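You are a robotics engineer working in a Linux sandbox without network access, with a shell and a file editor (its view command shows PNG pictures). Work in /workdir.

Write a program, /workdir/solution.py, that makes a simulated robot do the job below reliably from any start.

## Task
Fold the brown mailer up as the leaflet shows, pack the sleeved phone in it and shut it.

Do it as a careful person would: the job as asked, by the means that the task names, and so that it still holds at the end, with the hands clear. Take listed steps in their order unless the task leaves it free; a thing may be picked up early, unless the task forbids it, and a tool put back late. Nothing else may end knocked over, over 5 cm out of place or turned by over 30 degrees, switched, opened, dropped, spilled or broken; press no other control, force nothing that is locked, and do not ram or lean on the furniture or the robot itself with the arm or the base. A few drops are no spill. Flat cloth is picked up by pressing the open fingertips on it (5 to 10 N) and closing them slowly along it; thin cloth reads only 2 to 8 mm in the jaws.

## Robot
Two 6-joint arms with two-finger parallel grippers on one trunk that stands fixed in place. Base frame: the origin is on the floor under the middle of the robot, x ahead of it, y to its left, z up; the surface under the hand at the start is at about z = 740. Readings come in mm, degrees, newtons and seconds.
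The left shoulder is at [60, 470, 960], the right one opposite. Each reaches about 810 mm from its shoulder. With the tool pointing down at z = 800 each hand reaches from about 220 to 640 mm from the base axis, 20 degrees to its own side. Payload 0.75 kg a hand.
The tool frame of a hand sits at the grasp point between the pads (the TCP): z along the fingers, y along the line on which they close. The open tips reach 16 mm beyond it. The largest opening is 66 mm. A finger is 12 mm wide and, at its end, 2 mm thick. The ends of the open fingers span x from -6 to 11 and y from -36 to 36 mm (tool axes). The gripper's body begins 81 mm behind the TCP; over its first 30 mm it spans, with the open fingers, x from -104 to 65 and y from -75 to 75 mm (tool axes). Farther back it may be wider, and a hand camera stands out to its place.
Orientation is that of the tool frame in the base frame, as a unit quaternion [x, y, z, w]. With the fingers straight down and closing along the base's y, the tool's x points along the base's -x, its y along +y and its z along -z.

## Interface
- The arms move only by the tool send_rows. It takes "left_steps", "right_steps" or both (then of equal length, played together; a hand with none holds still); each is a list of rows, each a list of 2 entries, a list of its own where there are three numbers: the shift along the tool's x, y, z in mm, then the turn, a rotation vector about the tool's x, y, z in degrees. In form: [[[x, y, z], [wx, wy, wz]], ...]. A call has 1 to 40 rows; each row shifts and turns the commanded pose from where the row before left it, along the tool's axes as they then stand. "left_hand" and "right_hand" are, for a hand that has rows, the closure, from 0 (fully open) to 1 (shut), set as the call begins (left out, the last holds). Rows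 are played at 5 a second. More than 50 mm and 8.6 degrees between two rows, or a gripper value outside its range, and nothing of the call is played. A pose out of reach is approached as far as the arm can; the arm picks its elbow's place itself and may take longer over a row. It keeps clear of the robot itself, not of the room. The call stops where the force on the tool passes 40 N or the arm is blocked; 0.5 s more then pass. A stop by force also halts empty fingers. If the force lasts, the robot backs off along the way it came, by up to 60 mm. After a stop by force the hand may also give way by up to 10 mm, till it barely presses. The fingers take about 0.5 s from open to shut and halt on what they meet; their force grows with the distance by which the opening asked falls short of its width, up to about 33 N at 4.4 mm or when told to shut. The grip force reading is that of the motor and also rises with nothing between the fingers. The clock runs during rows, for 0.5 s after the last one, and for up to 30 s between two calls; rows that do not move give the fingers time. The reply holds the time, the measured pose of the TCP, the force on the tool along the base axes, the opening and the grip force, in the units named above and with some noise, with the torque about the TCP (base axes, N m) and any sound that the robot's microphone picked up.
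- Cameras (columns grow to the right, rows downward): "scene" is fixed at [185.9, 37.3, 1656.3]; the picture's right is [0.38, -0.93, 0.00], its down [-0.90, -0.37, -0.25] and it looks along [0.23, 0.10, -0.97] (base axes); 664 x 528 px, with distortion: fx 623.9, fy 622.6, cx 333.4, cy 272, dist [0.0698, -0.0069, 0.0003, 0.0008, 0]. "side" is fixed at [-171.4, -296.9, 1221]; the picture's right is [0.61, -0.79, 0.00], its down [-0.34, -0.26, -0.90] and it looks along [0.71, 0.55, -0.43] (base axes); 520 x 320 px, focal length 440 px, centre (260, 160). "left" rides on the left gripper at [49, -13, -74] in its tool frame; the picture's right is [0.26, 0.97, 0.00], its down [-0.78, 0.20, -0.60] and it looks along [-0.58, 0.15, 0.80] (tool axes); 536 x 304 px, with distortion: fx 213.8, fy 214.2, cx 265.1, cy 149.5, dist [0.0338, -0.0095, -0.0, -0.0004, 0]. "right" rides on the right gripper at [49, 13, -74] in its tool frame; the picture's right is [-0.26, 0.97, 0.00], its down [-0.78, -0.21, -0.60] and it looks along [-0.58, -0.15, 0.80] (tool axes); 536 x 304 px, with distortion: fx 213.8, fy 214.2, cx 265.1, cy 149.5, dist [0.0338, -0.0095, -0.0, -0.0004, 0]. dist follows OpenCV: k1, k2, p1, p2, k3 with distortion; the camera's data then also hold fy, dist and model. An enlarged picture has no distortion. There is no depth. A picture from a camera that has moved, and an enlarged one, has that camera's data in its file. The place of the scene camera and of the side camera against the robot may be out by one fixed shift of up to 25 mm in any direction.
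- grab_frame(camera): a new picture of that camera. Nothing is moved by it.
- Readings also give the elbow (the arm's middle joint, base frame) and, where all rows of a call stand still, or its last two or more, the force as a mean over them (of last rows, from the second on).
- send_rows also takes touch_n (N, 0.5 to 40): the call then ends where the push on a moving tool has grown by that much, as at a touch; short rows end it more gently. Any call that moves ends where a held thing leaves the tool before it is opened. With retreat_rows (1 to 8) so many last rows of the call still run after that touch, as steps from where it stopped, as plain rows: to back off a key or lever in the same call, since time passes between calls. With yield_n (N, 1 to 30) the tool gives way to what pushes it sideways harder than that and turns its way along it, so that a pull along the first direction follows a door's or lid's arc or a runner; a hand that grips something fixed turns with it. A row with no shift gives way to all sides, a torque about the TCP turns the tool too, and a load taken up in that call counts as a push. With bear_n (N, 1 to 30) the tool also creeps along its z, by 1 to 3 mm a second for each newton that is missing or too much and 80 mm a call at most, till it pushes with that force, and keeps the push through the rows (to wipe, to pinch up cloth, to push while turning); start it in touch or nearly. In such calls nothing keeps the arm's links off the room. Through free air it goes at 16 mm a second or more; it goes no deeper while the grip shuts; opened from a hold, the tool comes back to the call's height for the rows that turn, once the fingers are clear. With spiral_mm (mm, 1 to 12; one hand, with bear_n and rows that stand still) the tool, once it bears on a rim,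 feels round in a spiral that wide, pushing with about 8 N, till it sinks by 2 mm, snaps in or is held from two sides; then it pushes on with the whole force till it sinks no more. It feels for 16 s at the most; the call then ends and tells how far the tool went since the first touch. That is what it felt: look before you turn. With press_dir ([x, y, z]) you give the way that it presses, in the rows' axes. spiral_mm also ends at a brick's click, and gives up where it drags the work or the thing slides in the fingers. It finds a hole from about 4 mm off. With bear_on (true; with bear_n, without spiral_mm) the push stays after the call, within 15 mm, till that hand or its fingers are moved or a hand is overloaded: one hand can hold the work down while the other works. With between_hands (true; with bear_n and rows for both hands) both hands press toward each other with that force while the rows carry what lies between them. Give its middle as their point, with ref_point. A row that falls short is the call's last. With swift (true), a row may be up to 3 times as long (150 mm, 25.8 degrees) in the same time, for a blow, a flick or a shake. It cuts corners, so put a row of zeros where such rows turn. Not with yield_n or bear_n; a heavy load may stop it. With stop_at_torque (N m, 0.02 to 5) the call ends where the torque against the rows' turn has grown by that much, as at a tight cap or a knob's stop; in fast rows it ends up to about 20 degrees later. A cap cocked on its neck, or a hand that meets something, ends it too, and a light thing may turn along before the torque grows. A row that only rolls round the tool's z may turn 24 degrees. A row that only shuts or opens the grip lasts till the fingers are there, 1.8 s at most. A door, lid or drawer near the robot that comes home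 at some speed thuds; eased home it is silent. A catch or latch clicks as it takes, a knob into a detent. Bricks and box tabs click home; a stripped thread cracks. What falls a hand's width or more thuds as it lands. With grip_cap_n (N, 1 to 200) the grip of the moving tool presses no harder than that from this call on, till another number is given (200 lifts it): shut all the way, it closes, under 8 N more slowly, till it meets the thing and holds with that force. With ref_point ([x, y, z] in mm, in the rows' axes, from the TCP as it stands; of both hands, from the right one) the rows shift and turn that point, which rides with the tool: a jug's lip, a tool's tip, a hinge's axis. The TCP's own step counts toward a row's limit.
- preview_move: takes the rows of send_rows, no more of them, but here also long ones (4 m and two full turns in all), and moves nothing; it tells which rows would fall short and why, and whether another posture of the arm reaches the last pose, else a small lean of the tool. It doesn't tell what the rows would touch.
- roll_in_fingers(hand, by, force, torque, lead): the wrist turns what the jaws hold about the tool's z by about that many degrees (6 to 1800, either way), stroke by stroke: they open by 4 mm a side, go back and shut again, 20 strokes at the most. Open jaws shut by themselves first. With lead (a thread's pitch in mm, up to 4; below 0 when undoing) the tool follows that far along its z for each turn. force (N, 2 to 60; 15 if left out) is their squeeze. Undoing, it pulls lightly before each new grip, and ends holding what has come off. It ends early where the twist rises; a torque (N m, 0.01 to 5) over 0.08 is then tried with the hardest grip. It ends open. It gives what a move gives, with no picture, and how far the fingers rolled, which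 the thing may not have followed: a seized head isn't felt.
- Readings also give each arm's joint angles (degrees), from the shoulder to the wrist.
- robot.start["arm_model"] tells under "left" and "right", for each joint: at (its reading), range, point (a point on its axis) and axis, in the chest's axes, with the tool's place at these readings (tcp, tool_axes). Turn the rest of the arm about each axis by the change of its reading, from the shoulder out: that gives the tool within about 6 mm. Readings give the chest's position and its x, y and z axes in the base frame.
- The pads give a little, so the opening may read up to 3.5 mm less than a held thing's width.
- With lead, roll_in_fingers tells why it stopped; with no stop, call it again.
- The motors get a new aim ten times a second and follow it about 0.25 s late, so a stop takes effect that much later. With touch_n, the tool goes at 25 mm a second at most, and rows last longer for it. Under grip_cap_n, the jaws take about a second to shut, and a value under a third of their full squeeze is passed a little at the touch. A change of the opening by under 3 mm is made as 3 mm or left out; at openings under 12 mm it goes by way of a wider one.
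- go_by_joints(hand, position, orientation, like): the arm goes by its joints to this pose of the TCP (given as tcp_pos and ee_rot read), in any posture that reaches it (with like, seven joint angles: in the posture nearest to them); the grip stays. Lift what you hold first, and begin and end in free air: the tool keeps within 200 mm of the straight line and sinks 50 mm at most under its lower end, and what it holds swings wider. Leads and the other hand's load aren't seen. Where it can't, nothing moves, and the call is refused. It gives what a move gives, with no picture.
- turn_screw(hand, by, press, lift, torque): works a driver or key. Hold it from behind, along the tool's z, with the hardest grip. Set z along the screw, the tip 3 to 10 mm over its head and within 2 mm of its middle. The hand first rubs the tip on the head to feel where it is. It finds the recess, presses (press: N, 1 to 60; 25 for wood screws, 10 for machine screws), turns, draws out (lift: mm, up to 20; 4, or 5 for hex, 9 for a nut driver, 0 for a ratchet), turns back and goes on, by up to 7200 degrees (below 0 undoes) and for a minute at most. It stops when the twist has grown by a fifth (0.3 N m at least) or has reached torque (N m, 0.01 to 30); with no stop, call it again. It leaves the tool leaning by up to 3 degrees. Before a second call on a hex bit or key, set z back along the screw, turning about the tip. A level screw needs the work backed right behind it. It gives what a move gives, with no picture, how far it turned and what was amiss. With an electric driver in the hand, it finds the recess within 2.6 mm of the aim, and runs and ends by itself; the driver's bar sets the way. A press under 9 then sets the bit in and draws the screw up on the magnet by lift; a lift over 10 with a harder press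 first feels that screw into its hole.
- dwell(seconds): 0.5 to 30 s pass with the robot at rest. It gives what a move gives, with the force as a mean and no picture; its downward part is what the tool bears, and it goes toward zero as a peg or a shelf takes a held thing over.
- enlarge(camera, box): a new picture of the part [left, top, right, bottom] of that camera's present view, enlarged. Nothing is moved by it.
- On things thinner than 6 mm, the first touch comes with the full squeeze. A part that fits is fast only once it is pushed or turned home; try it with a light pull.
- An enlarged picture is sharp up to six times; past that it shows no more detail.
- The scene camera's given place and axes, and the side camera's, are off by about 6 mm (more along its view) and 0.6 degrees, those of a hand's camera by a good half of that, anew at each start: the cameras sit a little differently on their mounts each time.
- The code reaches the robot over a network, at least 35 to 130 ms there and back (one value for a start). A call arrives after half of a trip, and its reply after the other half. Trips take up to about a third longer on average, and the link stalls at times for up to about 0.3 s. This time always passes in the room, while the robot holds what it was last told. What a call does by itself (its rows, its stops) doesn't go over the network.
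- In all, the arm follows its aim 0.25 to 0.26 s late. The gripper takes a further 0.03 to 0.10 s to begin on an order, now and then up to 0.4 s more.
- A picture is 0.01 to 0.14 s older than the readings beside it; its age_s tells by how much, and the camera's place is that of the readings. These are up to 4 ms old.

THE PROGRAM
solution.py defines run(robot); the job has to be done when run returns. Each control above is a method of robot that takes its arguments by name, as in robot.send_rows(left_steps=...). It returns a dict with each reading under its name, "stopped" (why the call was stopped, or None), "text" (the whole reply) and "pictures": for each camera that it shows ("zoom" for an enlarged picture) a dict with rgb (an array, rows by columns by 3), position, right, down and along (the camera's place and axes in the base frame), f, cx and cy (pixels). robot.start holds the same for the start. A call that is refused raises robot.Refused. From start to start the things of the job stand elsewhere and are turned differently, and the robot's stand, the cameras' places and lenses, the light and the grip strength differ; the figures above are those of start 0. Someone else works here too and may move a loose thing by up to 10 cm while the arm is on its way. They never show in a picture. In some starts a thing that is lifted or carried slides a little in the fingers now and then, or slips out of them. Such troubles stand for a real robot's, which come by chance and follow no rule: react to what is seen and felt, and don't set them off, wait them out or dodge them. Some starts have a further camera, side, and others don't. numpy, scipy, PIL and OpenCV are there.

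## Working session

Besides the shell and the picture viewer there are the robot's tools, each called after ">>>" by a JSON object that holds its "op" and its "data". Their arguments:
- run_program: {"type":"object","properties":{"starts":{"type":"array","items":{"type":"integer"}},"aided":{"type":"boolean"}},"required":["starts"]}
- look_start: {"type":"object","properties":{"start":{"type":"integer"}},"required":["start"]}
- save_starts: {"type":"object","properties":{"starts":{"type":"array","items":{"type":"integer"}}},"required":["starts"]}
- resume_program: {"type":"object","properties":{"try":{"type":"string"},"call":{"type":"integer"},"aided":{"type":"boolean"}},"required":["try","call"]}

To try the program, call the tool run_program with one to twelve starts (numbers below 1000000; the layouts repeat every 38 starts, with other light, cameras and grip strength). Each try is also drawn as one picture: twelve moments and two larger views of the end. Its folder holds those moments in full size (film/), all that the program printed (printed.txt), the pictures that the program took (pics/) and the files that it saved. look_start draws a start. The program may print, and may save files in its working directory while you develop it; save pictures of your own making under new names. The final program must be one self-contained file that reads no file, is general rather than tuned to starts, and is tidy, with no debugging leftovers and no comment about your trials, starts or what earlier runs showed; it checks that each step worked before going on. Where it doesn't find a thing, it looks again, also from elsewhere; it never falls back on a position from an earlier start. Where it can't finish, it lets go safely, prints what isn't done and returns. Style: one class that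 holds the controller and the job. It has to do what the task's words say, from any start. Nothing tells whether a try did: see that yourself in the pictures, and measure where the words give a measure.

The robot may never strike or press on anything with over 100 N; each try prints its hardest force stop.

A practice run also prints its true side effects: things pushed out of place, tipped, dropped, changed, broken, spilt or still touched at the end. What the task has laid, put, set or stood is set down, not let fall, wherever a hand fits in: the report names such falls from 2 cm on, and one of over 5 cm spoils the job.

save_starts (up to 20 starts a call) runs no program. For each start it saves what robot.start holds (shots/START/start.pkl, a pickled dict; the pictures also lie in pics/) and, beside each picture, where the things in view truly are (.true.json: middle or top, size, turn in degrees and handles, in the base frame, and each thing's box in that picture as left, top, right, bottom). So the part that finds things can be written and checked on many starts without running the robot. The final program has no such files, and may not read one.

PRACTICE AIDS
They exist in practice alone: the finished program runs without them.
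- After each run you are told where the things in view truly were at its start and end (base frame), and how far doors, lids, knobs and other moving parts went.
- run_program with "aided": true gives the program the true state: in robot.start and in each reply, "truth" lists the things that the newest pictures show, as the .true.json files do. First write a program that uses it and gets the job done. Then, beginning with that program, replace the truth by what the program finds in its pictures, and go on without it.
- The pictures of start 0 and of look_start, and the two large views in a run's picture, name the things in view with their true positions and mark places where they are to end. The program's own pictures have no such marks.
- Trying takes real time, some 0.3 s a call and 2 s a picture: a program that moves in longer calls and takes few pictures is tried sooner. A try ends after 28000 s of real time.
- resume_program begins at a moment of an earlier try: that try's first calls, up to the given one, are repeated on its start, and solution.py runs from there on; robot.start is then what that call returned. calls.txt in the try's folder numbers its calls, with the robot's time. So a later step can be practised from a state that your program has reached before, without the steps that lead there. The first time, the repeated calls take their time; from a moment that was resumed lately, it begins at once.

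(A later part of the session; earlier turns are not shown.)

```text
truly, at the start (base frame, mm): brown mailer middle [407.0, 203.0, 741.0], turned 3.0 degrees; sleeved phone middle [377.0, -68.0, 756.0], turned 115.0 degrees; brown mailer inside top [407.0, 207.0, 743.0], turned 3.0 degrees; blue parts tray middle [377.0, -68.0, 745.0], turned 115.0 degrees; brown mailer left front ear middle [298.0, 122.0, 741.0], turned to -0.0 degrees (shut 90.0, open 0.0); brown mailer front wall middle [411.0, 127.0, 741.0], turned to 0.0 degrees (shut 90.0, open 0.0); brown mailer left back ear middle [291.0, 273.0, 741.0], turned to 0.0 degrees (shut 90.0, open 0.0); brown mailer back wall middle [403.0, 280.0, 741.0], turned to -0.0 degrees (shut 90.0, open 0.0); brown mailer left lid wing middle [302.0, 352.0, 741.0], turned to 0.0 degrees (shut 90.0, open 0.0); brown mailer left outer wall middle [292.0, 197.0, 741.0], turned to 0.0 degrees (shut 90.0, open 0.0); brown mailer right front ear middle [524.0, 134.0, 741.0], turned to -0.0 degrees (shut 90.0, open 0.0); brown mailer lid middle [400.0, 355.0, 741.0], turned to -0.0 degrees (shut 90.0, open 0.0); brown mailer left wall top middle [266.0, 196.0, 741.0], turned to 0.0 degrees (shut 90.0, open 0.0); brown mailer left inner wall middle [240.0, 195.0, 741.0], turned to 0.0 degrees (shut 90.0, open 0.0); brown mailer tuck flap middle [396.0, 426.0, 741.0], turned to -0.0 degrees (shut 90.0, open 0.0); brown mailer right lid wing middle [497.0, 362.0, 741.0], turned to 0.0 degrees (shut 90.0, open 0.0)
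truly, at the end (base frame, mm): brown mailer middle [343.0, 32.0, 742.0], turned -86.0 degrees; sleeved phone middle [378.0, -320.0, 756.0], turned 115.0 degrees; brown mailer inside top [347.0, 32.0, 743.0], turned -86.0 degrees; blue parts tray middle [378.0, -320.0, 745.0], turned 115.0 degrees; brown mailer left inner wall middle [332.0, 199.0, 742.0], turned to -0.0 degrees (shut 90.0, open 0.0); brown mailer left wall top middle [333.0, 173.0, 742.0], turned to 0.7 degrees (shut 90.0, open 0.0); brown mailer left front ear middle [297.0, 119.0, 769.0], turned to 90.4 degrees (shut 90.0, open 0.0); brown mailer left lid wing middle [420.0, 135.0, 836.0], turned to 0.1 degrees (shut 90.0, open 0.0); brown mailer left outer wall middle [335.0, 148.0, 741.0], turned to -0.0 degrees (shut 90.0, open 0.0); brown mailer left back ear middle [375.0, 127.0, 769.0], turned to 82.8 degrees (shut 90.0, open 0.0); brown mailer right wall top middle [350.0, -82.0, 784.0], turned to 57.4 degrees (shut 90.0, open 0.0); brown mailer right inner wall middle [349.0, -65.0, 803.0], turned to 15.4 degrees (shut 90.0, open 0.0); brown mailer right front ear middle [309.0, -60.0, 769.0], turned to 90.1 degrees (shut 90.0, open 0.0); brown mailer right outer wall middle [349.0, -72.0, 761.0], turned to 60.9 degrees (shut 90.0, open 0.0); brown mailer right lid wing middle [433.0, -60.0, 836.0], turned to 0.1 degrees (shut 90.0, open 0.0); brown mailer tuck flap middle [442.0, 38.0, 903.0], turned to 16.7 degrees (shut 90.0, open 0.0)
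truly, parts that move: brown mailer left front ear turns from 90 (shut) to 0 (open) degrees: -0 at the start, -25.2 to 155.2 on the way, 90.4 at the end; brown mailer front wall turns from 90 (shut) to 0 (open) degrees: 0 at the start, -0.4 to 144.9 on the way, 69.8 at the end; brown mailer left back ear turns from 90 (shut) to 0 (open) degrees: 0 at the start, -49.1 to 145.9 on the way, 82.8 at the end; brown mailer back wall turns from 90 (shut) to 0 (open) degrees: -0 at the start, -0.1 to 153.4 on the way, 72.3 at the end; brown mailer left lid wing turns from 90 (shut) to 0 (open) degrees: 0 at the start, 0 to 0.2 on the way, 0.1 at the end; brown mailer left outer wall turns from 90 (shut) to 0 (open) degrees: 0 at the start, -0.1 to 2.7 on the way, -0 at the end; brown mailer right front ear turns from 90 (shut) to 0 (open) degrees: -0 at the start, -25.2 to 154.5 on the way, 90.1 at the end; brown mailer lid turns from 90 (shut) to 0 (open) degrees: -0 at the start, -0.9 to 13.4 on the way, 0 at the end
lay the blank ready: once more
lay the blank ready: once more
latch the right side wall: stopped in row 4 (right hand): the force on the tool passed its limit at 40 N (the readings are from after the stop); the commanded pose is now the measured one
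latch the right side wall: once more
latch the right side wall: stopped in row 4 (right hand): the force on the tool passed its limit at 40 N (the readings are from after the stop); the commanded pose is now the measured one
latch the right side wall: once more
latch the right side wall: the flap has jammed on the ears
latch the right side wall: once more
latch the right side wall: the flap has jammed on the ears
latch the right side wall: once more
latch the right side wall: the flap has jammed on the ears
latch the right side wall: once more
latch the right side wall: the flap has jammed on the ears
latch the right side wall: once more
latch the right side wall: the flap has jammed on the ears
latch the right side wall: once more
latch the right side wall: the flap has jammed on the ears
Gave up: could not latch the right side wall. Not done: latch the side walls, pack the phone, shut the lid, put the tray back, see that the lid stays shut.

start 318: the program ran to its end; ended at 1612 s after 825 calls; force stops 0; side effects: rb tray was pushed out of place; picture: runs/137_start318/film.png
truly, at the start (base frame, mm): brown mailer middle [387.0, 201.0, 741.0], turned 13.0 degrees; sleeved phone middle [362.0, -58.0, 756.0], turned 106.0 degrees; brown mailer inside top [386.0, 205.0, 743.0], turned 13.0 degrees; brown mailer lid middle [352.0, 348.0, 741.0], turned to -0.0 degrees (shut 90.0, open 0.0); blue parts tray middle [362.0, -58.0, 745.0], turned 106.0 degrees; brown mailer back wall middle [369.0, 275.0, 741.0], turned to -0.0 degrees (shut 90.0, open 0.0); brown mailer tuck flap middle [336.0, 418.0, 741.0], turned to -0.0 degrees (shut 90.0, open 0.0); brown mailer right lid wing middle [447.0, 372.0, 741.0], turned to 0.0 degrees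 (shut 90.0, open 0.0); brown mailer left front ear middle [294.0, 102.0, 741.0], turned to -0.0 degrees (shut 90.0, open 0.0); brown mailer left lid wing middle [256.0, 328.0, 741.0], turned to 0.0 degrees (shut 90.0, open 0.0); brown mailer front wall middle [404.0, 127.0, 741.0], turned to 0.0 degrees (shut 90.0, open 0.0); brown mailer right back ear middle [479.0, 300.0, 741.0], turned to 0.0 degrees (shut 90.0, open 0.0); brown mailer left back ear middle [259.0, 248.0, 741.0], turned to 0.0 degrees (shut 90.0, open 0.0); brown mailer left outer wall middle [274.0, 174.0, 741.0], turned to 0.0 degrees (shut 90.0, open 0.0); brown mailer right outer wall middle [499.0, 227.0, 741.0], turned to 0.0 degrees (shut 90.0, open 0.0); brown mailer left wall top middle [248.0, 168.0, 741.0], turned to 0.0 degrees (shut 90.0, open 0.0)
truly, at the end (base frame, mm): brown mailer middle [347.0, 31.0, 741.0], turned -89.0 degrees; sleeved phone middle [361.0, -313.0, 756.0], turned 106.0 degrees; brown mailer inside top [351.0, 31.0, 743.0], turned -89.0 degrees; blue parts tray middle [361.0, -313.0, 745.0], turned 106.0 degrees; brown mailer left inner wall middle [343.0, 198.0, 742.0], turned to -0.0 degrees (shut 90.0, open 0.0); brown mailer left front ear middle [306.0, 122.0, 769.0], turned to 86.1 degrees (shut 90.0, open 0.0); brown mailer left wall top middle [344.0, 173.0, 742.0], turned to 0.7 degrees (shut 90.0, open 0.0); brown mailer left lid wing middle [431.0, 131.0, 836.0], turned to 0.2 degrees (shut 90.0, open 0.0); brown mailer left outer wall middle [344.0, 147.0, 742.0], turned to 0.0 degrees (shut 90.0, open 0.0); brown mailer left back ear middle [384.0, 124.0, 769.0], turned to 85.6 degrees (shut 90.0, open 0.0); brown mailer right wall top middle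 [350.0, -83.0, 784.0], turned to 57.3 degrees (shut 90.0, open 0.0); brown mailer right inner wall middle [350.0, -67.0, 803.0], turned to 13.7 degrees (shut 90.0, open 0.0); brown mailer right front ear middle [310.0, -60.0, 769.0], turned to 88.5 degrees (shut 90.0, open 0.0); brown mailer right outer wall middle [350.0, -74.0, 761.0], turned to 59.7 degrees (shut 90.0, open 0.0); brown mailer right lid wing middle [436.0, -64.0, 835.0], turned to 0.1 degrees (shut 90.0, open 0.0); brown mailer front wall middle [286.0, 30.0, 762.0], turned to 70.6 degrees (shut 90.0, open 0.0)
truly, parts that move: brown mailer lid turns from 90 (shut) to 0 (open) degrees: -0 at the start, -0.1 to 13.5 on the way, 0.2 at the end; brown mailer back wall turns from 90 (shut) to 0 (open) degrees: -0 at the start, -0.1 to 152.1 on the way, 70.9 at the end; brown mailer tuck flap turns from 90 (shut) to 0 (open) degrees: -0 at the start, -0.2 to 33 on the way, 16.1 at the end; brown mailer right lid wing turns from 90 (shut) to 0 (open) degrees: 0 at the start, 0 to 0.2 on the way, 0.1 at the end; brown mailer left front ear turns from 90 (shut) to 0 (open) degrees: -0 at the start, -28.1 to 149.9 on the way, 86.1 at the end; brown mailer left lid wing turns from 90 (shut) to 0 (open) degrees: 0 at the start, 0 to 0.5 on the way, 0.2 at the end; brown mailer front wall turns from 90 (shut) to 0 (open) degrees: 0 at the start, -0.3 to 146.7 on the way, 70.6 at the end; brown mailer right back ear turns from 90 (shut) to 0 (open) degrees: 0 at the start, -44.2 to 149.6 on the way, 86.7 at the end
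lay the blank ready: once more
latch the right side wall: the flap has jammed on the ears
latch the right side wall: once more
latch the right side wall: the flap has jammed on the ears
latch the right side wall: once more
latch the right side wall: the flap has jammed on the ears
latch the right side wall: once more
latch the right side wall: the flap has jammed on the ears
latch the right side wall: once more
latch the right side wall: the flap has jammed on the ears
latch the right side wall: once more
latch the right side wall: the flap has jammed on the ears
latch the right side wall: once more
latch the right side wall: the flap has jammed on the ears
latch the right side wall: once more
latch the right side wall: the flap has jammed on the ears
Gave up: could not latch the right side wall. Not done: latch the side walls, pack the phone, shut the lid, put the tray back, see that the lid stays shut.

start 319: the program ran to its end; ended at 1614 s after 871 calls; force stops 2, the hardest at 40 N; side effects: rb tray was pushed out of place; picture: runs/137_start319/film.png
truly, at the start (base frame, mm): brown mailer middle [343.0, 193.0, 741.0], turned 180.0 degrees; sleeved phone middle [375.0, -148.0, 756.0], turned -93.0 degrees; brown mailer inside top [342.0, 189.0, 743.0], turned 180.0 degrees; brown mailer left front ear middle [456.0, 267.0, 741.0], turned to -0.0 degrees (shut 90.0, open 0.0); brown mailer front wall middle [343.0, 269.0, 741.0], turned to 0.0 degrees (shut 90.0, open 0.0); brown mailer left outer wall middle [459.0, 192.0, 741.0], turned to -0.0 degrees (shut 90.0, open 0.0); brown mailer left wall top middle [484.0, 192.0, 741.0], turned to 0.0 degrees (shut 90.0, open 0.0); brown mailer left inner wall middle [510.0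, 192.0, 741.0], turned to 0.0 degrees (shut 90.0, open 0.0); brown mailer tuck flap middle [341.0, -30.0, 741.0], turned to -0.0 degrees (shut 90.0, open 0.0); brown mailer right lid wing middle [243.0, 41.0, 741.0], turned to 0.0 degrees (shut 90.0, open 0.0); brown mailer lid middle [341.0, 42.0, 741.0], turned to -0.0 degrees (shut 90.0, open 0.0); brown mailer left back ear middle [455.0, 117.0, 741.0], turned to 0.0 degrees (shut 90.0, open 0.0); brown mailer right front ear middle [230.0, 269.0, 741.0], turned to -0.0 degrees (shut 90.0, open 0.0); blue parts tray middle [375.0, -148.0, 745.0], turned -93.0 degrees; brown mailer back wall middle [342.0, 117.0, 741.0], turned to -0.0 degrees (shut 90.0, open 0.0); mailer leaflet middle [681.0, 115.0, 873.0], turned -103.0 degrees
truly, at the end (base frame, mm): brown mailer middle [344.0, 28.0, 742.0], turned -85.0 degrees; sleeved phone middle [378.0, -292.0, 756.0], turned -92.0 degrees; brown mailer inside top [348.0, 29.0, 743.0], turned -85.0 degrees; blue parts tray middle [378.0, -292.0, 745.0], turned -92.0 degrees; brown mailer left inner wall middle [328.0, 195.0, 742.0], turned to 0.0 degrees (shut 90.0, open 0.0); brown mailer left wall top middle [331.0, 169.0, 742.0], turned to 0.9 degrees (shut 90.0, open 0.0); brown mailer left front ear middle [296.0, 114.0, 769.0], turned to 89.8 degrees (shut 90.0, open 0.0); brown mailer left lid wing middle [421.0, 133.0, 835.0], turned to 0.3 degrees (shut 90.0, open 0.0); brown mailer left outer wall middle [333.0, 144.0, 742.0], turned to -0.0 degrees (shut 90.0, open 0.0); brown mailer left back ear middle [374.0, 123.0, 769.0], turned to 84.9 degrees (shut 90.0, open 0.0); brown mailer right wall top middle [354.0, -85.0, 784.0], turned to 57.9 degrees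 (shut 90.0, open 0.0); brown mailer right inner wall middle [352.0, -68.0, 803.0], turned to 15.3 degrees (shut 90.0, open 0.0); brown mailer right front ear middle [313.0, -65.0, 769.0], turned to 90.6 degrees (shut 90.0, open 0.0); brown mailer right outer wall middle [353.0, -76.0, 761.0], turned to 61.0 degrees (shut 90.0, open 0.0); brown mailer right lid wing middle [439.0, -61.0, 835.0], turned to 0.2 degrees (shut 90.0, open 0.0); brown mailer tuck flap middle [447.0, 38.0, 902.0], turned to 16.5 degrees (shut 90.0, open 0.0)
truly, parts that move: brown mailer left front ear turns from 90 (shut) to 0 (open) degrees: -0 at the start, -27.8 to 152.3 on the way, 89.8 at the end; brown mailer front wall turns from 90 (shut) to 0 (open) degrees: 0 at the start, -0.2 to 146 on the way, 70.3 at the end; brown mailer left outer wall turns from 90 (shut) to 0 (open) degrees: -0 at the start, -0.1 to 0.4 on the way, -0 at the end; brown mailer left wall top turns from 90 (shut) to 0 (open) degrees: 0 at the start, -0.3 to 0.9 on the way, 0.9 at the end; brown mailer left inner wall turns from 90 (shut) to 0 (open) degrees: 0 at the start, 0 to 0.3 on the way, 0 at the end; brown mailer tuck flap turns from 90 (shut) to 0 (open) degrees: -0 at the start, -0 to 33.7 on the way, 16.5 at the end; brown mailer right lid wing turns from 90 (shut) to 0 (open) degrees: 0 at the start, 0 to 0.5 on the way, 0.2 at the end; brown mailer lid turns from 90 (shut) to 0 (open) degrees: -0 at the start, -0.5 to 13.5 on the way, -0.1 at the end
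lay the blank ready: once more
lay the blank ready: once more
lay the blank ready: once more
latch the right side wall: stopped in row 4 (right hand): the force on the tool passed its limit at 40 N (the readings are from after the stop); the commanded pose is now the measured one
latch the right side wall: once more
latch the right side wall: the flap has jammed on the ears
latch the right side wall: once more
latch the right side wall: stopped in row 5 (right hand): the force on the tool passed its limit at 40 N (the readings are from after the stop); the commanded pose is now the measured one
latch the right side wall: once more
latch the right side wall: the flap has jammed on the ears
latch the right side wall: once more
latch the right side wall: the flap has jammed on the ears
latch the right side wall: once more
latch the right side wall: the flap has jammed on the ears
latch the right side wall: once more
latch the right side wall: the flap has jammed on the ears
latch the right side wall: once more
latch the right side wall: the flap has jammed on the ears
Gave up: could not latch the right side wall. Not done: latch the side walls, pack the phone, shut the lid, put the tray back, see that the lid stays shut.

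start 320: the program ran to its end; ended at 1612 s after 863 calls; force stops 3, the hardest at 42 N; side effects: rb tray was pushed out of place; picture: runs/137_start320/film.png
truly, at the start (base frame, mm): brown mailer middle [486.0, 93.0, 741.0], turned 40.0 degrees; sleeved phone middle [432.0, -189.0, 756.0], turned -63.0 degrees; brown mailer inside top [483.0, 96.0, 743.0], turned 40.0 degrees; brown mailer left inner wall middle [358.0, -15.0, 741.0], turned to 0.0 degrees (shut 90.0, open 0.0); brown mailer left wall top middle [378.0, 2.0, 741.0], turned to 0.0 degrees (shut 90.0, open 0.0); blue parts tray middle [433.0, -189.0, 745.0], turned -63.0 degrees; brown mailer left front ear middle [448.0, -37.0, 741.0], turned to -0.0 degrees (shut 90.0, open 0.0); brown mailer left outer wall middle [397.0, 18.0, 741.0], turned to 0.0 degrees (shut 90.0, open 0.0); brown mailer lid middle [388.0, 209.0, 741.0], turned to -0.0 degrees (shut 90.0, open 0.0); brown mailer tuck flap middle [342.0, 264.0, 741.0], turned to -0.0 degrees (shut 90.0, open 0.0); brown mailer left lid wing middle [312.0, 147.0, 741.0], turned to 0.0 degrees (shut 90.0, open 0.0); brown mailer left back ear middle [351.0, 78.0, 741.0], turned to 0.0 degrees (shut 90.0, open 0.0); brown mailer back wall middle [437.0, 152.0, 741.0], turned to -0.0 degrees (shut 90.0, open 0.0); brown mailer right lid wing middle [462.0, 274.0, 741.0], turned to 0.0 degrees (shut 90.0, open 0.0); brown mailer right back ear middle [524.0, 224.0, 741.0], turned to 0.0 degrees (shut 90.0, open 0.0); brown mailer front wall middle [535.0, 35.0, 741.0], turned to 0.0 degrees (shut 90.0, open 0.0)
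truly, at the end (base frame, mm): brown mailer middle [342.0, 23.0, 742.0], turned -86.0 degrees; sleeved phone middle [407.0, -323.0, 756.0], turned -63.0 degrees; brown mailer inside top [346.0, 24.0, 743.0], turned -86.0 degrees; brown mailer left inner wall middle [329.0, 190.0, 742.0], turned to -0.0 degrees (shut 90.0, open 0.0); brown mailer left lid wing middle [401.0, 126.0, 840.0], turned to 0.1 degrees (shut 90.0, open 0.0); blue parts tray middle [406.0, -322.0, 745.0], turned -63.0 degrees; brown mailer left wall top middle [331.0, 165.0, 742.0], turned to 0.6 degrees (shut 90.0, open 0.0); brown mailer left front ear middle [301.0, 111.0, 765.0], turned to 89.8 degrees (shut 90.0, open 0.0); brown mailer left outer wall middle [333.0, 139.0, 741.0], turned to -0.0 degrees (shut 90.0, open 0.0); brown mailer right inner wall middle [350.0, -80.0, 804.0], turned to 8.5 degrees (shut 90.0, open 0.0); brown mailer left back ear middle [368.0, 119.0, 765.0], turned to 82.3 degrees (shut 90.0, open 0.0); brown mailer right wall top middle [351.0, -93.0, 782.0], turned to 57.0 degrees (shut 90.0, open 0.0); brown mailer right front ear middle [315.0, -69.0, 765.0], turned to 90.5 degrees (shut 90.0, open 0.0); brown mailer right lid wing middle [416.0, -69.0, 840.0], turned to 0.2 degrees (shut 90.0, open 0.0); brown mailer right outer wall middle [350.0, -82.0, 761.0], turned to 56.9 degrees (shut 90.0, open 0.0); brown mailer tuck flap middle [412.0, 29.0, 909.0], turned to 16.3 degrees (shut 90.0, open 0.0)
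truly, parts that move: brown mailer left inner wall turns from 90 (shut) to 0 (open) degrees: 0 at the start, 0 to 0 on the way, -0 at the end; brown mailer left wall top turns from 90 (shut) to 0 (open) degrees: 0 at the start, 0 to 0.6 on the way, 0.6 at the end; brown mailer left front ear turns from 90 (shut) to 0 (open) degrees: -0 at the start, -24.5 to 153.5 on the way, 89.8 at the end; brown mailer left outer wall turns from 90 (shut) to 0 (open) degrees: 0 at the start, -0.1 to 2.8 on the way, -0 at the end; brown mailer lid turns from 90 (shut) to 0 (open) degrees: -0 at the start, -0.1 to 13.5 on the way, -0.1 at the end; brown mailer tuck flap turns from 90 (shut) to 0 (open) degrees: -0 at the start, -0.2 to 33.3 on the way, 16.3 at the end; brown mailer left lid wing turns from 90 (shut) to 0 (open) degrees: 0 at the start, 0 to 0.3 on the way, 0.1 at the end; brown mailer left back ear turns from 90 (shut) to 0 (open) degrees: 0 at the start, -40.6 to 149.3 on the way, 82.3 at the end
lay the blank ready: once more
latch the right side wall: stopped in row 4 (right hand): the force on the tool passed its limit at 40 N (the readings are from after the stop); the commanded pose is now the measured one
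latch the right side wall: once more
latch the right side wall: the flap has jammed on the ears
latch the right side wall: once more
latch the right side wall: the flap has jammed on the ears
latch the right side wall: once more
latch the right side wall: the flap has jammed on the ears
latch the right side wall: once more
latch the right side wall: stopped in row 6 (right hand): the force on the tool passed its limit at 42 N (the readings are from after the stop); the commanded pose is now the measured one
latch the right side wall: once more
latch the right side wall: the flap has jammed on the ears
latch the right side wall: once more
latch the right side wall: the flap has jammed on the ears
latch the right side wall: once more
latch the right side wall: stopped in row 5 (right hand): the force on the tool passed its limit at 40 N (the readings are from after the stop); the commanded pose is now the measured one
Gave up: could not latch the right side wall. Not done: latch the side walls, pack the phone, shut the lid, put the tray back, see that the lid stays shut.

start 321: the program ran to its end; ended at 1525 s after 822 calls; force stops 1, the hardest at 40 N; side effects: rb tray was pushed out of place; picture: runs/137_start321/film.png
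truly, at the start (base frame, mm): brown mailer middle [391.0, 66.0, 741.0], turned -2.0 degrees; sleeved phone middle [347.0, -262.0, 756.0], turned -109.0 degrees; brown mailer inside top [391.0, 70.0, 743.0], turned -2.0 degrees; blue parts tray middle [347.0, -262.0, 745.0], turned -109.0 degrees; brown mailer left back ear middle [281.0, 146.0, 741.0], turned to 0.0 degrees (shut 90.0, open 0.0); brown mailer back wall middle [394.0, 143.0, 741.0], turned to -0.0 degrees (shut 90.0, open 0.0); brown mailer left lid wing middle [300.0, 224.0, 741.0], turned to 0.0 degrees (shut 90.0, open 0.0); brown mailer left outer wall middle [275.0, 71.0, 741.0], turned to 0.0 degrees (shut 90.0, open 0.0); brown mailer lid middle [397.0, 218.0, 741.0], turned to -0.0 degrees (shut 90.0, open 0.0); brown mailer left wall top middle [249.0, 72.0, 741.0], turned to 0.0 degrees (shut 90.0, open 0.0); brown mailer left inner wall middle [224.0, 73.0, 741.0], turned to 0.0 degrees (shut 90.0, open 0.0); brown mailer front wall middle [388.0, -10.0, 741.0], turned to 0.0 degrees (shut 90.0, open 0.0); brown mailer tuck flap middle [400.0, 289.0, 741.0], turned to -0.0 degrees (shut 90.0, open 0.0); brown mailer left front ear middle [275.0, -4.0, 741.0], turned to -0.0 degrees (shut 90.0, open 0.0); brown mailer right back ear middle [507.0, 137.0, 741.0], turned to 0.0 degrees (shut 90.0, open 0.0); brown mailer right lid wing middle [495.0, 216.0, 741.0], turned to 0.0 degrees (shut 90.0, open 0.0)
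truly, at the end (base frame, mm): brown mailer middle [354.0, 32.0, 742.0], turned -91.0 degrees; sleeved phone middle [357.0, -317.0, 756.0], turned -108.0 degrees; brown mailer inside top [358.0, 32.0, 743.0], turned -91.0 degrees; blue parts tray middle [358.0, -316.0, 745.0], turned -108.0 degrees; brown mailer left inner wall middle [355.0, 199.0, 742.0], turned to -0.0 degrees (shut 90.0, open 0.0); brown mailer left front ear middle [315.0, 122.0, 769.0], turned to 90.2 degrees (shut 90.0, open 0.0); brown mailer left wall top middle [355.0, 174.0, 742.0], turned to 0.5 degrees (shut 90.0, open 0.0); brown mailer left outer wall middle [355.0, 148.0, 741.0], turned to -0.0 degrees (shut 90.0, open 0.0); brown mailer left lid wing middle [442.0, 129.0, 835.0], turned to 0.1 degrees (shut 90.0, open 0.0); brown mailer left back ear middle [394.0, 122.0, 769.0], turned to 89.0 degrees (shut 90.0, open 0.0); brown mailer right wall top middle [352.0, -83.0, 783.0], turned to 50.8 degrees (shut 90.0, open 0.0); brown mailer right inner wall middle [353.0, -65.0, 800.0], turned to 31.8 degrees (shut 90.0, open 0.0); brown mailer right front ear middle [313.0, -58.0, 769.0], turned to 89.7 degrees (shut 90.0, open 0.0); brown mailer right outer wall middle [353.0, -73.0, 761.0], turned to 58.8 degrees (shut 90.0, open 0.0); brown mailer front wall middle [292.0, 33.0, 762.0], turned to 69.9 degrees (shut 90.0, open 0.0); brown mailer right lid wing middle [440.0, -67.0, 835.0], turned to 0.1 degrees (shut 90.0, open 0.0)
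truly, parts that move: brown mailer left back ear turns from 90 (shut) to 0 (open) degrees: 0 at the start, -44.4 to 150.2 on the way, 89 at the end; brown mailer back wall turns from 90 (shut) to 0 (open) degrees: -0 at the start, -0.1 to 152.1 on the way, 70.2 at the end; brown mailer left lid wing turns from 90 (shut) to 0 (open) degrees: 0 at the start, 0 to 0.2 on the way, 0.1 at the end; brown mailer left outer wall turns from 90 (shut) to 0 (open) degrees: 0 at the start, 0 to 3.3 on the way, -0 at the end; brown mailer lid turns from 90 (shut) to 0 (open) degrees: -0 at the start, -0 to 12.7 on the way, 0.2 at the end; brown mailer left wall top turns from 90 (shut) to 0 (open) degrees: 0 at the start, 0 to 0.5 on the way, 0.5 at the end; brown mailer left inner wall turns from 90 (shut) to 0 (open) degrees: 0 at the start, 0 to 0 on the way, -0 at the end; brown mailer front wall turns from 90 (shut) to 0 (open) degrees: 0 at the start, 0 to 145.3 on the way, 69.9 at the end
lift the tuck flap: once more
latch the right side wall: the flap has jammed on the ears
latch the right side wall: once more
latch the right side wall: the flap has jammed on the ears
latch the right side wall: once more
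latch the right side wall: stopped in row 5 (right hand): the force on the tool passed its limit at 40 N (the readings are from after the stop); the commanded pose is now the measured one
latch the right side wall: once more
latch the right side wall: the flap has jammed on the ears
latch the right side wall: once more
latch the right side wall: the flap has jammed on the ears
latch the right side wall: once more
latch the right side wall: the flap has jammed on the ears
latch the right side wall: once more
latch the right side wall: the flap has jammed on the ears
latch the right side wall: once more
latch the right side wall: the flap has jammed on the ears
Gave up: could not latch the right side wall. Not done: latch the side walls, pack the phone, shut the lid, put the tray back, see that the lid stays shut.

start 322: the program ran to its end; ended at 2176 s after 1122 calls; force stops 0; side effects: none; picture: runs/137_start322/film.png
truly, at the start (base frame, mm): brown mailer middle [442.0, 180.0, 741.0], turned 156.0 degrees; sleeved phone middle [446.0, -162.0, 756.0], turned -102.0 degrees; brown mailer inside top [441.0, 176.0, 743.0], turned 156.0 degrees; brown mailer right front ear middle [369.0, 294.0, 741.0], turned to -0.0 degrees (shut 90.0, open 0.0); brown mailer front wall middle [473.0, 250.0, 741.0], turned to 0.0 degrees (shut 90.0, open 0.0); brown mailer right outer wall middle [336.0, 227.0, 741.0], turned to 0.0 degrees (shut 90.0, open 0.0); brown mailer right wall top middle [313.0, 237.0, 741.0], turned to 0.0 degrees (shut 90.0, open 0.0); brown mailer tuck flap middle [352.0, -24.0, 741.0], turned to -0.0 degrees (shut 90.0, open 0.0); brown mailer right inner wall middle [289.0, 247.0, 741.0], turned to 0.0 degrees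 (shut 90.0, open 0.0); brown mailer left front ear middle [576.0, 203.0, 741.0], turned to -0.0 degrees (shut 90.0, open 0.0); brown mailer lid middle [381.0, 41.0, 741.0], turned to -0.0 degrees (shut 90.0, open 0.0); brown mailer right lid wing middle [291.0, 79.0, 741.0], turned to 0.0 degrees (shut 90.0, open 0.0); brown mailer right back ear middle [309.0, 157.0, 741.0], turned to 0.0 degrees (shut 90.0, open 0.0); blue parts tray middle [446.0, -162.0, 745.0], turned -102.0 degrees; brown mailer left outer wall middle [549.0, 133.0, 741.0], turned to 0.0 degrees (shut 90.0, open 0.0); brown mailer back wall middle [412.0, 110.0, 741.0], turned to -0.0 degrees (shut 90.0, open 0.0)
truly, at the end (base frame, mm): brown mailer middle [377.0, 80.0, 741.0], turned -90.0 degrees; sleeved phone middle [386.0, 79.0, 755.0], turned 179.0 degrees; brown mailer inside top [381.0, 80.0, 743.0], turned -90.0 degrees; brown mailer left wall top middle [377.0, 171.0, 786.0], turned to 94.1 degrees (shut 90.0, open 0.0); brown mailer left front ear middle [346.0, 171.0, 763.0], turned to 89.4 degrees (shut 90.0, open 0.0); brown mailer left outer wall middle [377.0, 174.0, 764.0], turned to 89.4 degrees (shut 90.0, open 0.0); brown mailer left lid wing middle [376.0, 161.0, 768.0], turned to 95.5 degrees (shut 90.0, open 0.0); brown mailer left inner wall middle [377.0, 167.0, 764.0], turned to 85.0 degrees (shut 90.0, open 0.0); brown mailer left back ear middle [407.0, 171.0, 762.0], turned to 89.5 degrees (shut 90.0, open 0.0); brown mailer front wall middle [322.0, 81.0, 764.0], turned to 89.2 degrees (shut 90.0, open 0.0); brown mailer tuck flap middle [326.0, 80.0, 763.0], turned to 88.0 degrees (shut 90.0, open 0.0); brown mailer lid middle [378.0, 80.0, 784.0], turned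 to 91.4 degrees (shut 90.0, open 0.0); blue parts tray middle [446.0, -163.0, 745.0], turned -102.0 degrees; brown mailer back wall middle [430.0, 80.0, 764.0], turned to 91.1 degrees (shut 90.0, open 0.0); brown mailer right wall top middle [377.0, -10.0, 786.0], turned to 94.1 degrees (shut 90.0, open 0.0); brown mailer right front ear middle [346.0, -10.0, 763.0], turned to 89.4 degrees (shut 90.0, open 0.0)
truly, parts that move: brown mailer right front ear turns from 90 (shut) to 0 (open) degrees: -0 at the start, -37.7 to 147.7 on the way, 89.4 at the end; brown mailer front wall turns from 90 (shut) to 0 (open) degrees: 0 at the start, 0 to 148.8 on the way, 89.2 at the end; brown mailer right outer wall turns from 90 (shut) to 0 (open) degrees: 0 at the start, -0.3 to 91.6 on the way, 89.4 at the end; brown mailer right wall top turns from 90 (shut) to 0 (open) degrees: 0 at the start, -0.9 to 98 on the way, 94.1 at the end; brown mailer tuck flap turns from 90 (shut) to 0 (open) degrees: -0 at the start, -0.1 to 114.8 on the way, 88 at the end; brown mailer right inner wall turns from 90 (shut) to 0 (open) degrees: 0 at the start, 0 to 109 on the way, 85 at the end; brown mailer left front ear turns from 90 (shut) to 0 (open) degrees: -0 at the start, -37.7 to 152.5 on the way, 89.4 at the end; brown mailer lid turns from 90 (shut) to 0 (open) degrees: -0 at the start, -4.1 to 91.4 on the way, 91.4 at the end
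lay the blank ready: once more
lay the blank ready: once more
lay the blank ready: once more
latch the right side wall: the flap has jammed on the ears
latch the right side wall: once more
The phone is packed and the mailer is shut.

start 323: the program ran to its end; ended at 1543 s after 813 calls; force stops 3, the hardest at 40 N; side effects: rb tray was pushed out of place; picture: runs/137_start323/film.png
truly, at the start (base frame, mm): brown mailer middle [296.0, 211.0, 741.0], turned -69.0 degrees; sleeved phone middle [333.0, -118.0, 756.0], turned -58.0 degrees; brown mailer inside top [300.0, 213.0, 743.0], turned -69.0 degrees; brown mailer right front ear middle [266.0, 79.0, 741.0], turned to -0.0 degrees (shut 90.0, open 0.0); brown mailer right inner wall middle [355.0, 55.0, 741.0], turned to 0.0 degrees (shut 90.0, open 0.0); brown mailer right wall top middle [347.0, 79.0, 741.0], turned to 0.0 degrees (shut 90.0, open 0.0); brown mailer right outer wall middle [337.0, 103.0, 741.0], turned to 0.0 degrees (shut 90.0, open 0.0); blue parts tray middle [333.0, -118.0, 745.0], turned -58.0 degrees; brown mailer right back ear middle [407.0, 132.0, 741.0], turned to 0.0 degrees (shut 90.0, open 0.0); brown mailer front wall middle [225.0, 185.0, 741.0], turned to 0.0 degrees (shut 90.0, open 0.0); brown mailer left back ear middle [327.0, 344.0, 741.0], turned to 0.0 degrees (shut 90.0, open 0.0); brown mailer left outer wall middle [256.0, 320.0, 741.0], turned to 0.0 degrees (shut 90.0, open 0.0); brown mailer left wall top middle [246.0, 344.0, 741.0], turned to 0.0 degrees (shut 90.0, open 0.0); brown mailer left lid wing middle [406.0, 357.0, 741.0], turned to 0.0 degrees (shut 90.0, open 0.0); brown mailer left inner wall middle [237.0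, 368.0, 741.0], turned to 0.0 degrees (shut 90.0, open 0.0); brown mailer back wall middle [368.0, 238.0, 741.0], turned to -0.0 degrees (shut 90.0, open 0.0)
truly, at the end (base frame, mm): brown mailer middle [360.0, 29.0, 742.0], turned -88.0 degrees; sleeved phone middle [369.0, -329.0, 756.0], turned -57.0 degrees; brown mailer inside top [364.0, 29.0, 743.0], turned -88.0 degrees; blue parts tray middle [369.0, -329.0, 745.0], turned -57.0 degrees; brown mailer left inner wall middle [354.0, 196.0, 742.0], turned to -0.0 degrees (shut 90.0, open 0.0); brown mailer left front ear middle [318.0, 117.0, 769.0], turned to 89.7 degrees (shut 90.0, open 0.0); brown mailer left wall top middle [355.0, 170.0, 742.0], turned to 0.8 degrees (shut 90.0, open 0.0); brown mailer left outer wall middle [356.0, 145.0, 742.0], turned to -0.0 degrees (shut 90.0, open 0.0); brown mailer left lid wing middle [444.0, 129.0, 835.0], turned to 0.1 degrees (shut 90.0, open 0.0); brown mailer left back ear middle [396.0, 122.0, 769.0], turned to 85.3 degrees (shut 90.0, open 0.0); brown mailer right wall top middle [364.0, -86.0, 784.0], turned to 54.6 degrees (shut 90.0, open 0.0); brown mailer right inner wall middle [363.0, -70.0, 803.0], turned to 17.6 degrees (shut 90.0, open 0.0); brown mailer right front ear middle [324.0, -63.0, 769.0], turned to 89.2 degrees (shut 90.0, open 0.0); brown mailer right outer wall middle [364.0, -76.0, 761.0], turned to 59.5 degrees (shut 90.0, open 0.0); brown mailer right lid wing middle [451.0, -66.0, 835.0], turned to 0.1 degrees (shut 90.0, open 0.0); brown mailer front wall middle [298.0, 26.0, 762.0], turned to 70.4 degrees (shut 90.0, open 0.0)
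truly, parts that move: brown mailer right front ear turns from 90 (shut) to 0 (open) degrees: -0 at the start, -27.9 to 150.8 on the way, 89.2 at the end; brown mailer right inner wall turns from 90 (shut) to 0 (open) degrees: 0 at the start, -0.5 to 34.7 on the way, 17.6 at the end; brown mailer right wall top turns from 90 (shut) to 0 (open) degrees: 0 at the start, -0.8 to 93.4 on the way, 54.6 at the end; brown mailer right outer wall turns from 90 (shut) to 0 (open) degrees: 0 at the start, -0.2 to 105.2 on the way, 59.5 at the end; brown mailer right back ear turns from 90 (shut) to 0 (open) degrees: 0 at the start, -35.3 to 148.5 on the way, 87.5 at the end; brown mailer front wall turns from 90 (shut) to 0 (open) degrees: 0 at the start, 0 to 146.5 on the way, 70.4 at the end; brown mailer left back ear turns from 90 (shut) to 0 (open) degrees: 0 at the start, -35.3 to 144.4 on the way, 85.3 at the end; brown mailer left outer wall turns from 90 (shut) to 0 (open) degrees: 0 at the start, -0.1 to 2.8 on the way, -0 at the end
lay the blank ready: once more
latch the right side wall: stopped in row 5 (right hand): the force on the tool passed its limit at 40 N (the readings are from after the stop); the commanded pose is now the measured one
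latch the right side wall: once more
latch the right side wall: stopped in row 5 (right hand): the force on the tool passed its limit at 40 N (the readings are from after the stop); the commanded pose is now the measured one
latch the right side wall: once more
latch the right side wall: stopped in row 5 (right hand): the force on the tool passed its limit at 40 N (the readings are from after the stop); the commanded pose is now the measured one
latch the right side wall: once more
latch the right side wall: the flap has jammed on the ears
latch the right side wall: once more
latch the right side wall: the flap has jammed on the ears
latch the right side wall: once more
latch the right side wall: the flap has jammed on the ears
latch the right side wall: once more
latch the right side wall: the flap has jammed on the ears
latch the right side wall: once more
latch the right side wall: the flap has jammed on the ears
Gave up: could not latch the right side wall. Not done: latch the side walls, pack the phone, shut the lid, put the tray back, see that the lid stays shut.

start 324: the program ran to its end; ended at 2095 s after 1018 calls; force stops 0; side effects: none; picture: runs/137_start324/film.png
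truly, at the start (base frame, mm): brown mailer middle [401.0, 108.0, 741.0], turned -128.0 degrees; sleeved phone middle [417.0, -228.0, 756.0], turned -43.0 degrees; brown mailer inside top [404.0, 105.0, 743.0], turned -128.0 degrees; brown mailer front wall middle [341.0, 154.0, 741.0], turned to 0.0 degrees (shut 90.0, open 0.0); brown mailer right front ear middle [273.0, 64.0, 741.0], turned to -0.0 degrees (shut 90.0, open 0.0); brown mailer left front ear middle [410.0, 243.0, 741.0], turned to -0.0 degrees (shut 90.0, open 0.0); brown mailer right outer wall middle [330.0, 16.0, 741.0], turned to 0.0 degrees (shut 90.0, open 0.0); brown mailer left outer wall middle [472.0, 200.0, 741.0], turned to 0.0 degrees (shut 90.0, open 0.0); brown mailer right wall top middle [315.0, -5.0, 741.0], turned to 0.0 degrees (shut 90.0, open 0.0); brown mailer back wall middle [462.0, 61.0, 741.0], turned to -0.0 degrees (shut 90.0, open 0.0); brown mailer left wall top middle [488.0, 220.0, 741.0], turned to 0.0 degrees (shut 90.0, open 0.0); blue parts tray middle [417.0, -228.0, 745.0], turned -43.0 degrees; brown mailer right inner wall middle [299.0, -25.0, 741.0], turned to 0.0 degrees (shut 90.0, open 0.0); brown mailer right back ear middle [392.0, -28.0, 741.0], turned to 0.0 degrees (shut 90.0, open 0.0); brown mailer left inner wall middle [503.0, 240.0, 741.0], turned to 0.0 degrees (shut 90.0, open 0.0); brown mailer left back ear middle [530.0, 152.0, 741.0], turned to 0.0 degrees (shut 90.0, open 0.0)
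truly, at the end (base frame, mm): brown mailer middle [380.0, 44.0, 741.0], turned -88.0 degrees; sleeved phone middle [387.0, 45.0, 755.0], turned 2.0 degrees; brown mailer inside top [384.0, 45.0, 743.0], turned -88.0 degrees; brown mailer left wall top middle [377.0, 135.0, 786.0], turned to 93.7 degrees (shut 90.0, open 0.0); brown mailer left front ear middle [346.0, 133.0, 763.0], turned to 89.4 degrees (shut 90.0, open 0.0); blue parts tray middle [417.0, -230.0, 745.0], turned -42.0 degrees; brown mailer left outer wall middle [376.0, 138.0, 764.0], turned to 89.4 degrees (shut 90.0, open 0.0); brown mailer left lid wing middle [376.0, 126.0, 768.0], turned to 90.7 degrees (shut 90.0, open 0.0); brown mailer left inner wall middle [377.0, 131.0, 764.0], turned to 85.4 degrees (shut 90.0, open 0.0); brown mailer left back ear middle [407.0, 136.0, 762.0], turned to 89.5 degrees (shut 90.0, open 0.0); brown mailer front wall middle [326.0, 42.0, 764.0], turned to 89.3 degrees (shut 90.0, open 0.0); brown mailer tuck flap middle [329.0, 42.0, 763.0], turned to 88.1 degrees (shut 90.0, open 0.0); brown mailer right wall top middle [384.0, -46.0, 786.0], turned to 93.5 degrees (shut 90.0, open 0.0); brown mailer lid middle [381.0, 44.0, 784.0], turned to 91.3 degrees (shut 90.0, open 0.0); brown mailer right front ear middle [353.0, -47.0, 763.0], turned to 89.4 degrees (shut 90.0, open 0.0); brown mailer right outer wall middle [384.0, -49.0, 764.0], turned to 89.4 degrees (shut 90.0, open 0.0)
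truly, parts that move: brown mailer front wall turns from 90 (shut) to 0 (open) degrees: 0 at the start, 0 to 147.2 on the way, 89.3 at the end; brown mailer right front ear turns from 90 (shut) to 0 (open) degrees: -0 at the start, -31.1 to 148 on the way, 89.4 at the end; brown mailer left front ear turns from 90 (shut) to 0 (open) degrees: -0 at the start, -31.1 to 151.3 on the way, 89.4 at the end; brown mailer right outer wall turns from 90 (shut) to 0 (open) degrees: 0 at the start, -0.3 to 90.6 on the way, 89.4 at the end; brown mailer left outer wall turns from 90 (shut) to 0 (open) degrees: 0 at the start, -0.3 to 90.6 on the way, 89.4 at the end; brown mailer right wall top turns from 90 (shut) to 0 (open) degrees: 0 at the start, -0.5 to 98.9 on the way, 93.5 at the end; brown mailer back wall turns from 90 (shut) to 0 (open) degrees: -0 at the start, -0.1 to 150.6 on the way, 91.2 at the end; brown mailer left wall top turns from 90 (shut) to 0 (open) degrees: 0 at the start, 0 to 99.5 on the way, 93.7 at the end
lay the blank ready: once more
The phone is packed and the mailer is shut.

start 325: the program ran to its end; ended at 2068 s after 1075 calls; force stops 1, the hardest at 41 N; side effects: none; picture: runs/137_start325/film.png
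truly, at the start (base frame, mm): brown mailer middle [402.0, 65.0, 741.0], turned -109.0 degrees; sleeved phone middle [474.0, -210.0, 756.0], turned 62.0 degrees; brown mailer inside top [406.0, 64.0, 743.0], turned -109.0 degrees; blue parts tray middle [474.0, -210.0, 745.0], turned 62.0 degrees; brown mailer right inner wall middle [349.0, -93.0, 741.0], turned to 0.0 degrees (shut 90.0, open 0.0); brown mailer right back ear middle [437.0, -66.0, 741.0], turned to 0.0 degrees (shut 90.0, open 0.0); brown mailer right wall top middle [357.0, -69.0, 741.0], turned to 0.0 degrees (shut 90.0, open 0.0); brown mailer right outer wall middle [365.0, -44.0, 741.0], turned to 0.0 degrees (shut 90.0, open 0.0); brown mailer right lid wing middle [516.0, -76.0, 741.0], turned to 0.0 degrees (shut 90.0, open 0.0); brown mailer front wall middle [330.0, 90.0, 741.0], turned to 0.0 degrees (shut 90.0, open 0.0); brown mailer right front ear middle [295.0, -18.0, 741.0], turned to -0.0 degrees (shut 90.0, open 0.0); brown mailer left front ear middle [367.0, 197.0, 741.0], turned to -0.0 degrees (shut 90.0, open 0.0); brown mailer back wall middle [475.0, 41.0, 741.0], turned to -0.0 degrees (shut 90.0, open 0.0); brown mailer lid middle [546.0, 17.0, 741.0], turned to -0.0 degrees (shut 90.0, open 0.0); brown mailer left outer wall middle [439.0, 175.0, 741.0], turned to 0.0 degrees (shut 90.0, open 0.0); brown mailer tuck flap middle [613.0, -6.0, 741.0], turned to -0.0 degrees (shut 90.0, open 0.0)
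truly, at the end (base frame, mm): brown mailer middle [354.0, 51.0, 741.0], turned -89.0 degrees; sleeved phone middle [364.0, 49.0, 755.0], turned -1.0 degrees; brown mailer inside top [358.0, 51.0, 743.0], turned -89.0 degrees; brown mailer left wall top middle [353.0, 141.0, 786.0], turned to 93.5 degrees (shut 90.0, open 0.0); brown mailer left front ear middle [322.0, 141.0, 763.0], turned to 89.4 degrees (shut 90.0, open 0.0); brown mailer left outer wall middle [353.0, 144.0, 764.0], turned to 89.4 degrees (shut 90.0, open 0.0); brown mailer left inner wall middle [353.0, 137.0, 764.0], turned to 85.6 degrees (shut 90.0, open 0.0); brown mailer left lid wing middle [352.0, 132.0, 768.0], turned to 93.2 degrees (shut 90.0, open 0.0); brown mailer left back ear middle [383.0, 141.0, 762.0], turned to 89.5 degrees (shut 90.0, open 0.0); brown mailer front wall middle [300.0, 50.0, 764.0], turned to 89.2 degrees (shut 90.0, open 0.0); brown mailer tuck flap middle [303.0, 50.0, 763.0], turned to 88.1 degrees (shut 90.0, open 0.0); brown mailer lid middle [355.0, 51.0, 784.0], turned to 91.3 degrees (shut 90.0, open 0.0); brown mailer right wall top middle [355.0, -39.0, 786.0], turned to 93.3 degrees (shut 90.0, open 0.0); blue parts tray middle [476.0, -211.0, 745.0], turned 61.0 degrees; brown mailer right front ear middle [324.0, -40.0, 763.0], turned to 89.4 degrees (shut 90.0, open 0.0); brown mailer right outer wall middle [355.0, -43.0, 764.0], turned to 89.4 degrees (shut 90.0, open 0.0)
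truly, parts that move: brown mailer right inner wall turns from 90 (shut) to 0 (open) degrees: 0 at the start, 0 to 109.2 on the way, 85.8 at the end; brown mailer right back ear turns from 90 (shut) to 0 (open) degrees: 0 at the start, -46.6 to 147.2 on the way, 89.5 at the end; brown mailer right wall top turns from 90 (shut) to 0 (open) degrees: 0 at the start, -0.1 to 98.6 on the way, 93.3 at the end; brown mailer right outer wall turns from 90 (shut) to 0 (open) degrees: 0 at the start, -0.3 to 91.6 on the way, 89.4 at the end; brown mailer right lid wing turns from 90 (shut) to 0 (open) degrees: 0 at the start, 0 to 164.7 on the way, 91.6 at the end; brown mailer front wall turns from 90 (shut) to 0 (open) degrees: 0 at the start, -0.1 to 149.7 on the way, 89.2 at the end; brown mailer right front ear turns from 90 (shut) to 0 (open) degrees: -0 at the start, -41.9 to 150 on the way, 89.4 at the end; brown mailer left front ear turns from 90 (shut) to 0 (open) degrees: -0 at the start, -41.9 to 153.4 on the way, 89.4 at the end
lay the blank ready: once more
lay the blank ready: once more
latch the right side wall: stopped in row 3 (right hand): the force on the tool passed its limit at 41 N (the readings are from after the stop); the commanded pose is now the measured one
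latch the right side wall: once more
The phone is packed and the mailer is shut.

start 326: the program ran to its end; ended at 2173 s after 1091 calls; force stops 0; side effects: none; picture: runs/137_start326/film.png
truly, at the start (base frame, mm): brown mailer middle [396.0, 115.0, 741.0], turned 8.0 degrees; sleeved phone middle [322.0, -104.0, 756.0], turned 81.0 degrees; brown mailer inside top [395.0, 119.0, 743.0], turned 8.0 degrees; blue parts tray middle [322.0, -104.0, 745.0], turned 81.0 degrees; brown mailer left front ear middle [294.0, 25.0, 741.0], turned to -0.0 degrees (shut 90.0, open 0.0); brown mailer front wall middle [406.0, 40.0, 741.0], turned to 0.0 degrees (shut 90.0, open 0.0); brown mailer lid middle [375.0, 265.0, 741.0], turned to -0.0 degrees (shut 90.0, open 0.0); brown mailer back wall middle [385.0, 191.0, 741.0], turned to -0.0 degrees (shut 90.0, open 0.0); brown mailer left outer wall middle [281.0, 99.0, 741.0], turned to 0.0 degrees (shut 90.0, open 0.0); brown mailer left lid wing middle [278.0, 253.0, 741.0], turned to 0.0 degrees (shut 90.0, open 0.0); brown mailer left wall top middle [255.0, 95.0, 741.0], turned to 0.0 degrees (shut 90.0, open 0.0); brown mailer left back ear middle [273.0, 174.0, 741.0], turned to 0.0 degrees (shut 90.0, open 0.0); brown mailer tuck flap middle [365.0, 336.0, 741.0], turned to -0.0 degrees (shut 90.0, open 0.0); brown mailer left inner wall middle [230.0, 92.0, 741.0], turned to 0.0 degrees (shut 90.0, open 0.0); brown mailer right front ear middle [518.0, 56.0, 741.0], turned to -0.0 degrees (shut 90.0, open 0.0); brown mailer right lid wing middle [471.0, 280.0, 741.0], turned to 0.0 degrees (shut 90.0, open 0.0)
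truly, at the end (base frame, mm): brown mailer middle [372.0, 132.0, 741.0], turned -88.0 degrees; sleeved phone middle [379.0, 134.0, 755.0], turned 2.0 degrees; brown mailer inside top [376.0, 132.0, 743.0], turned -88.0 degrees; brown mailer left wall top middle [370.0, 222.0, 786.0], turned to 93.6 degrees (shut 90.0, open 0.0); brown mailer left front ear middle [339.0, 221.0, 763.0], turned to 89.4 degrees (shut 90.0, open 0.0); brown mailer left outer wall middle [370.0, 225.0, 764.0], turned to 89.4 degrees (shut 90.0, open 0.0); brown mailer left lid wing middle [369.0, 213.0, 768.0], turned to 93.2 degrees (shut 90.0, open 0.0); brown mailer left inner wall middle [370.0, 218.0, 764.0], turned to 85.5 degrees (shut 90.0, open 0.0); brown mailer left back ear middle [400.0, 223.0, 762.0], turned to 89.5 degrees (shut 90.0, open 0.0); brown mailer front wall middle [318.0, 130.0, 764.0], turned to 89.3 degrees (shut 90.0, open 0.0); brown mailer tuck flap middle [321.0, 130.0, 763.0], turned to 87.9 degrees (shut 90.0, open 0.0); brown mailer lid middle [373.0, 132.0, 784.0], turned to 91.5 degrees (shut 90.0, open 0.0); blue parts tray middle [325.0, -102.0, 745.0], turned 82.0 degrees; brown mailer back wall middle [426.0, 133.0, 764.0], turned to 91.0 degrees (shut 90.0, open 0.0); brown mailer right wall top middle [375.0, 42.0, 786.0], turned to 93.7 degrees (shut 90.0, open 0.0); brown mailer right lid wing middle [374.0, 52.0, 768.0], turned to 97.2 degrees (shut 90.0, open 0.0)
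truly, parts that move: brown mailer left front ear turns from 90 (shut) to 0 (open) degrees: -0 at the start, -35.9 to 150.7 on the way, 89.4 at the end; brown mailer front wall turns from 90 (shut) to 0 (open) degrees: 0 at the start, -0.2 to 148.4 on the way, 89.3 at the end; brown mailer lid turns from 90 (shut) to 0 (open) degrees: -0 at the start, -3.5 to 91.5 on the way, 91.5 at the end; brown mailer back wall turns from 90 (shut) to 0 (open) degrees: -0 at the start, -0.1 to 149.3 on the way, 91 at the end; brown mailer left outer wall turns from 90 (shut) to 0 (open) degrees: 0 at the start, -0.3 to 90.6 on the way, 89.4 at the end; brown mailer left lid wing turns from 90 (shut) to 0 (open) degrees: 0 at the start, 0 to 162.1 on the way, 93.2 at the end; brown mailer left wall top turns from 90 (shut) to 0 (open) degrees: 0 at the start, -0.3 to 98.7 on the way, 93.6 at the end; brown mailer left back ear turns from 90 (shut) to 0 (open) degrees: 0 at the start, -33.2 to 149.4 on the way, 89.5 at the end
lay the blank ready: once more
lift the tuck flap: once more
lift the tuck flap: once more
lift the right side flap: once more
The phone is packed and the mailer is shut.
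```

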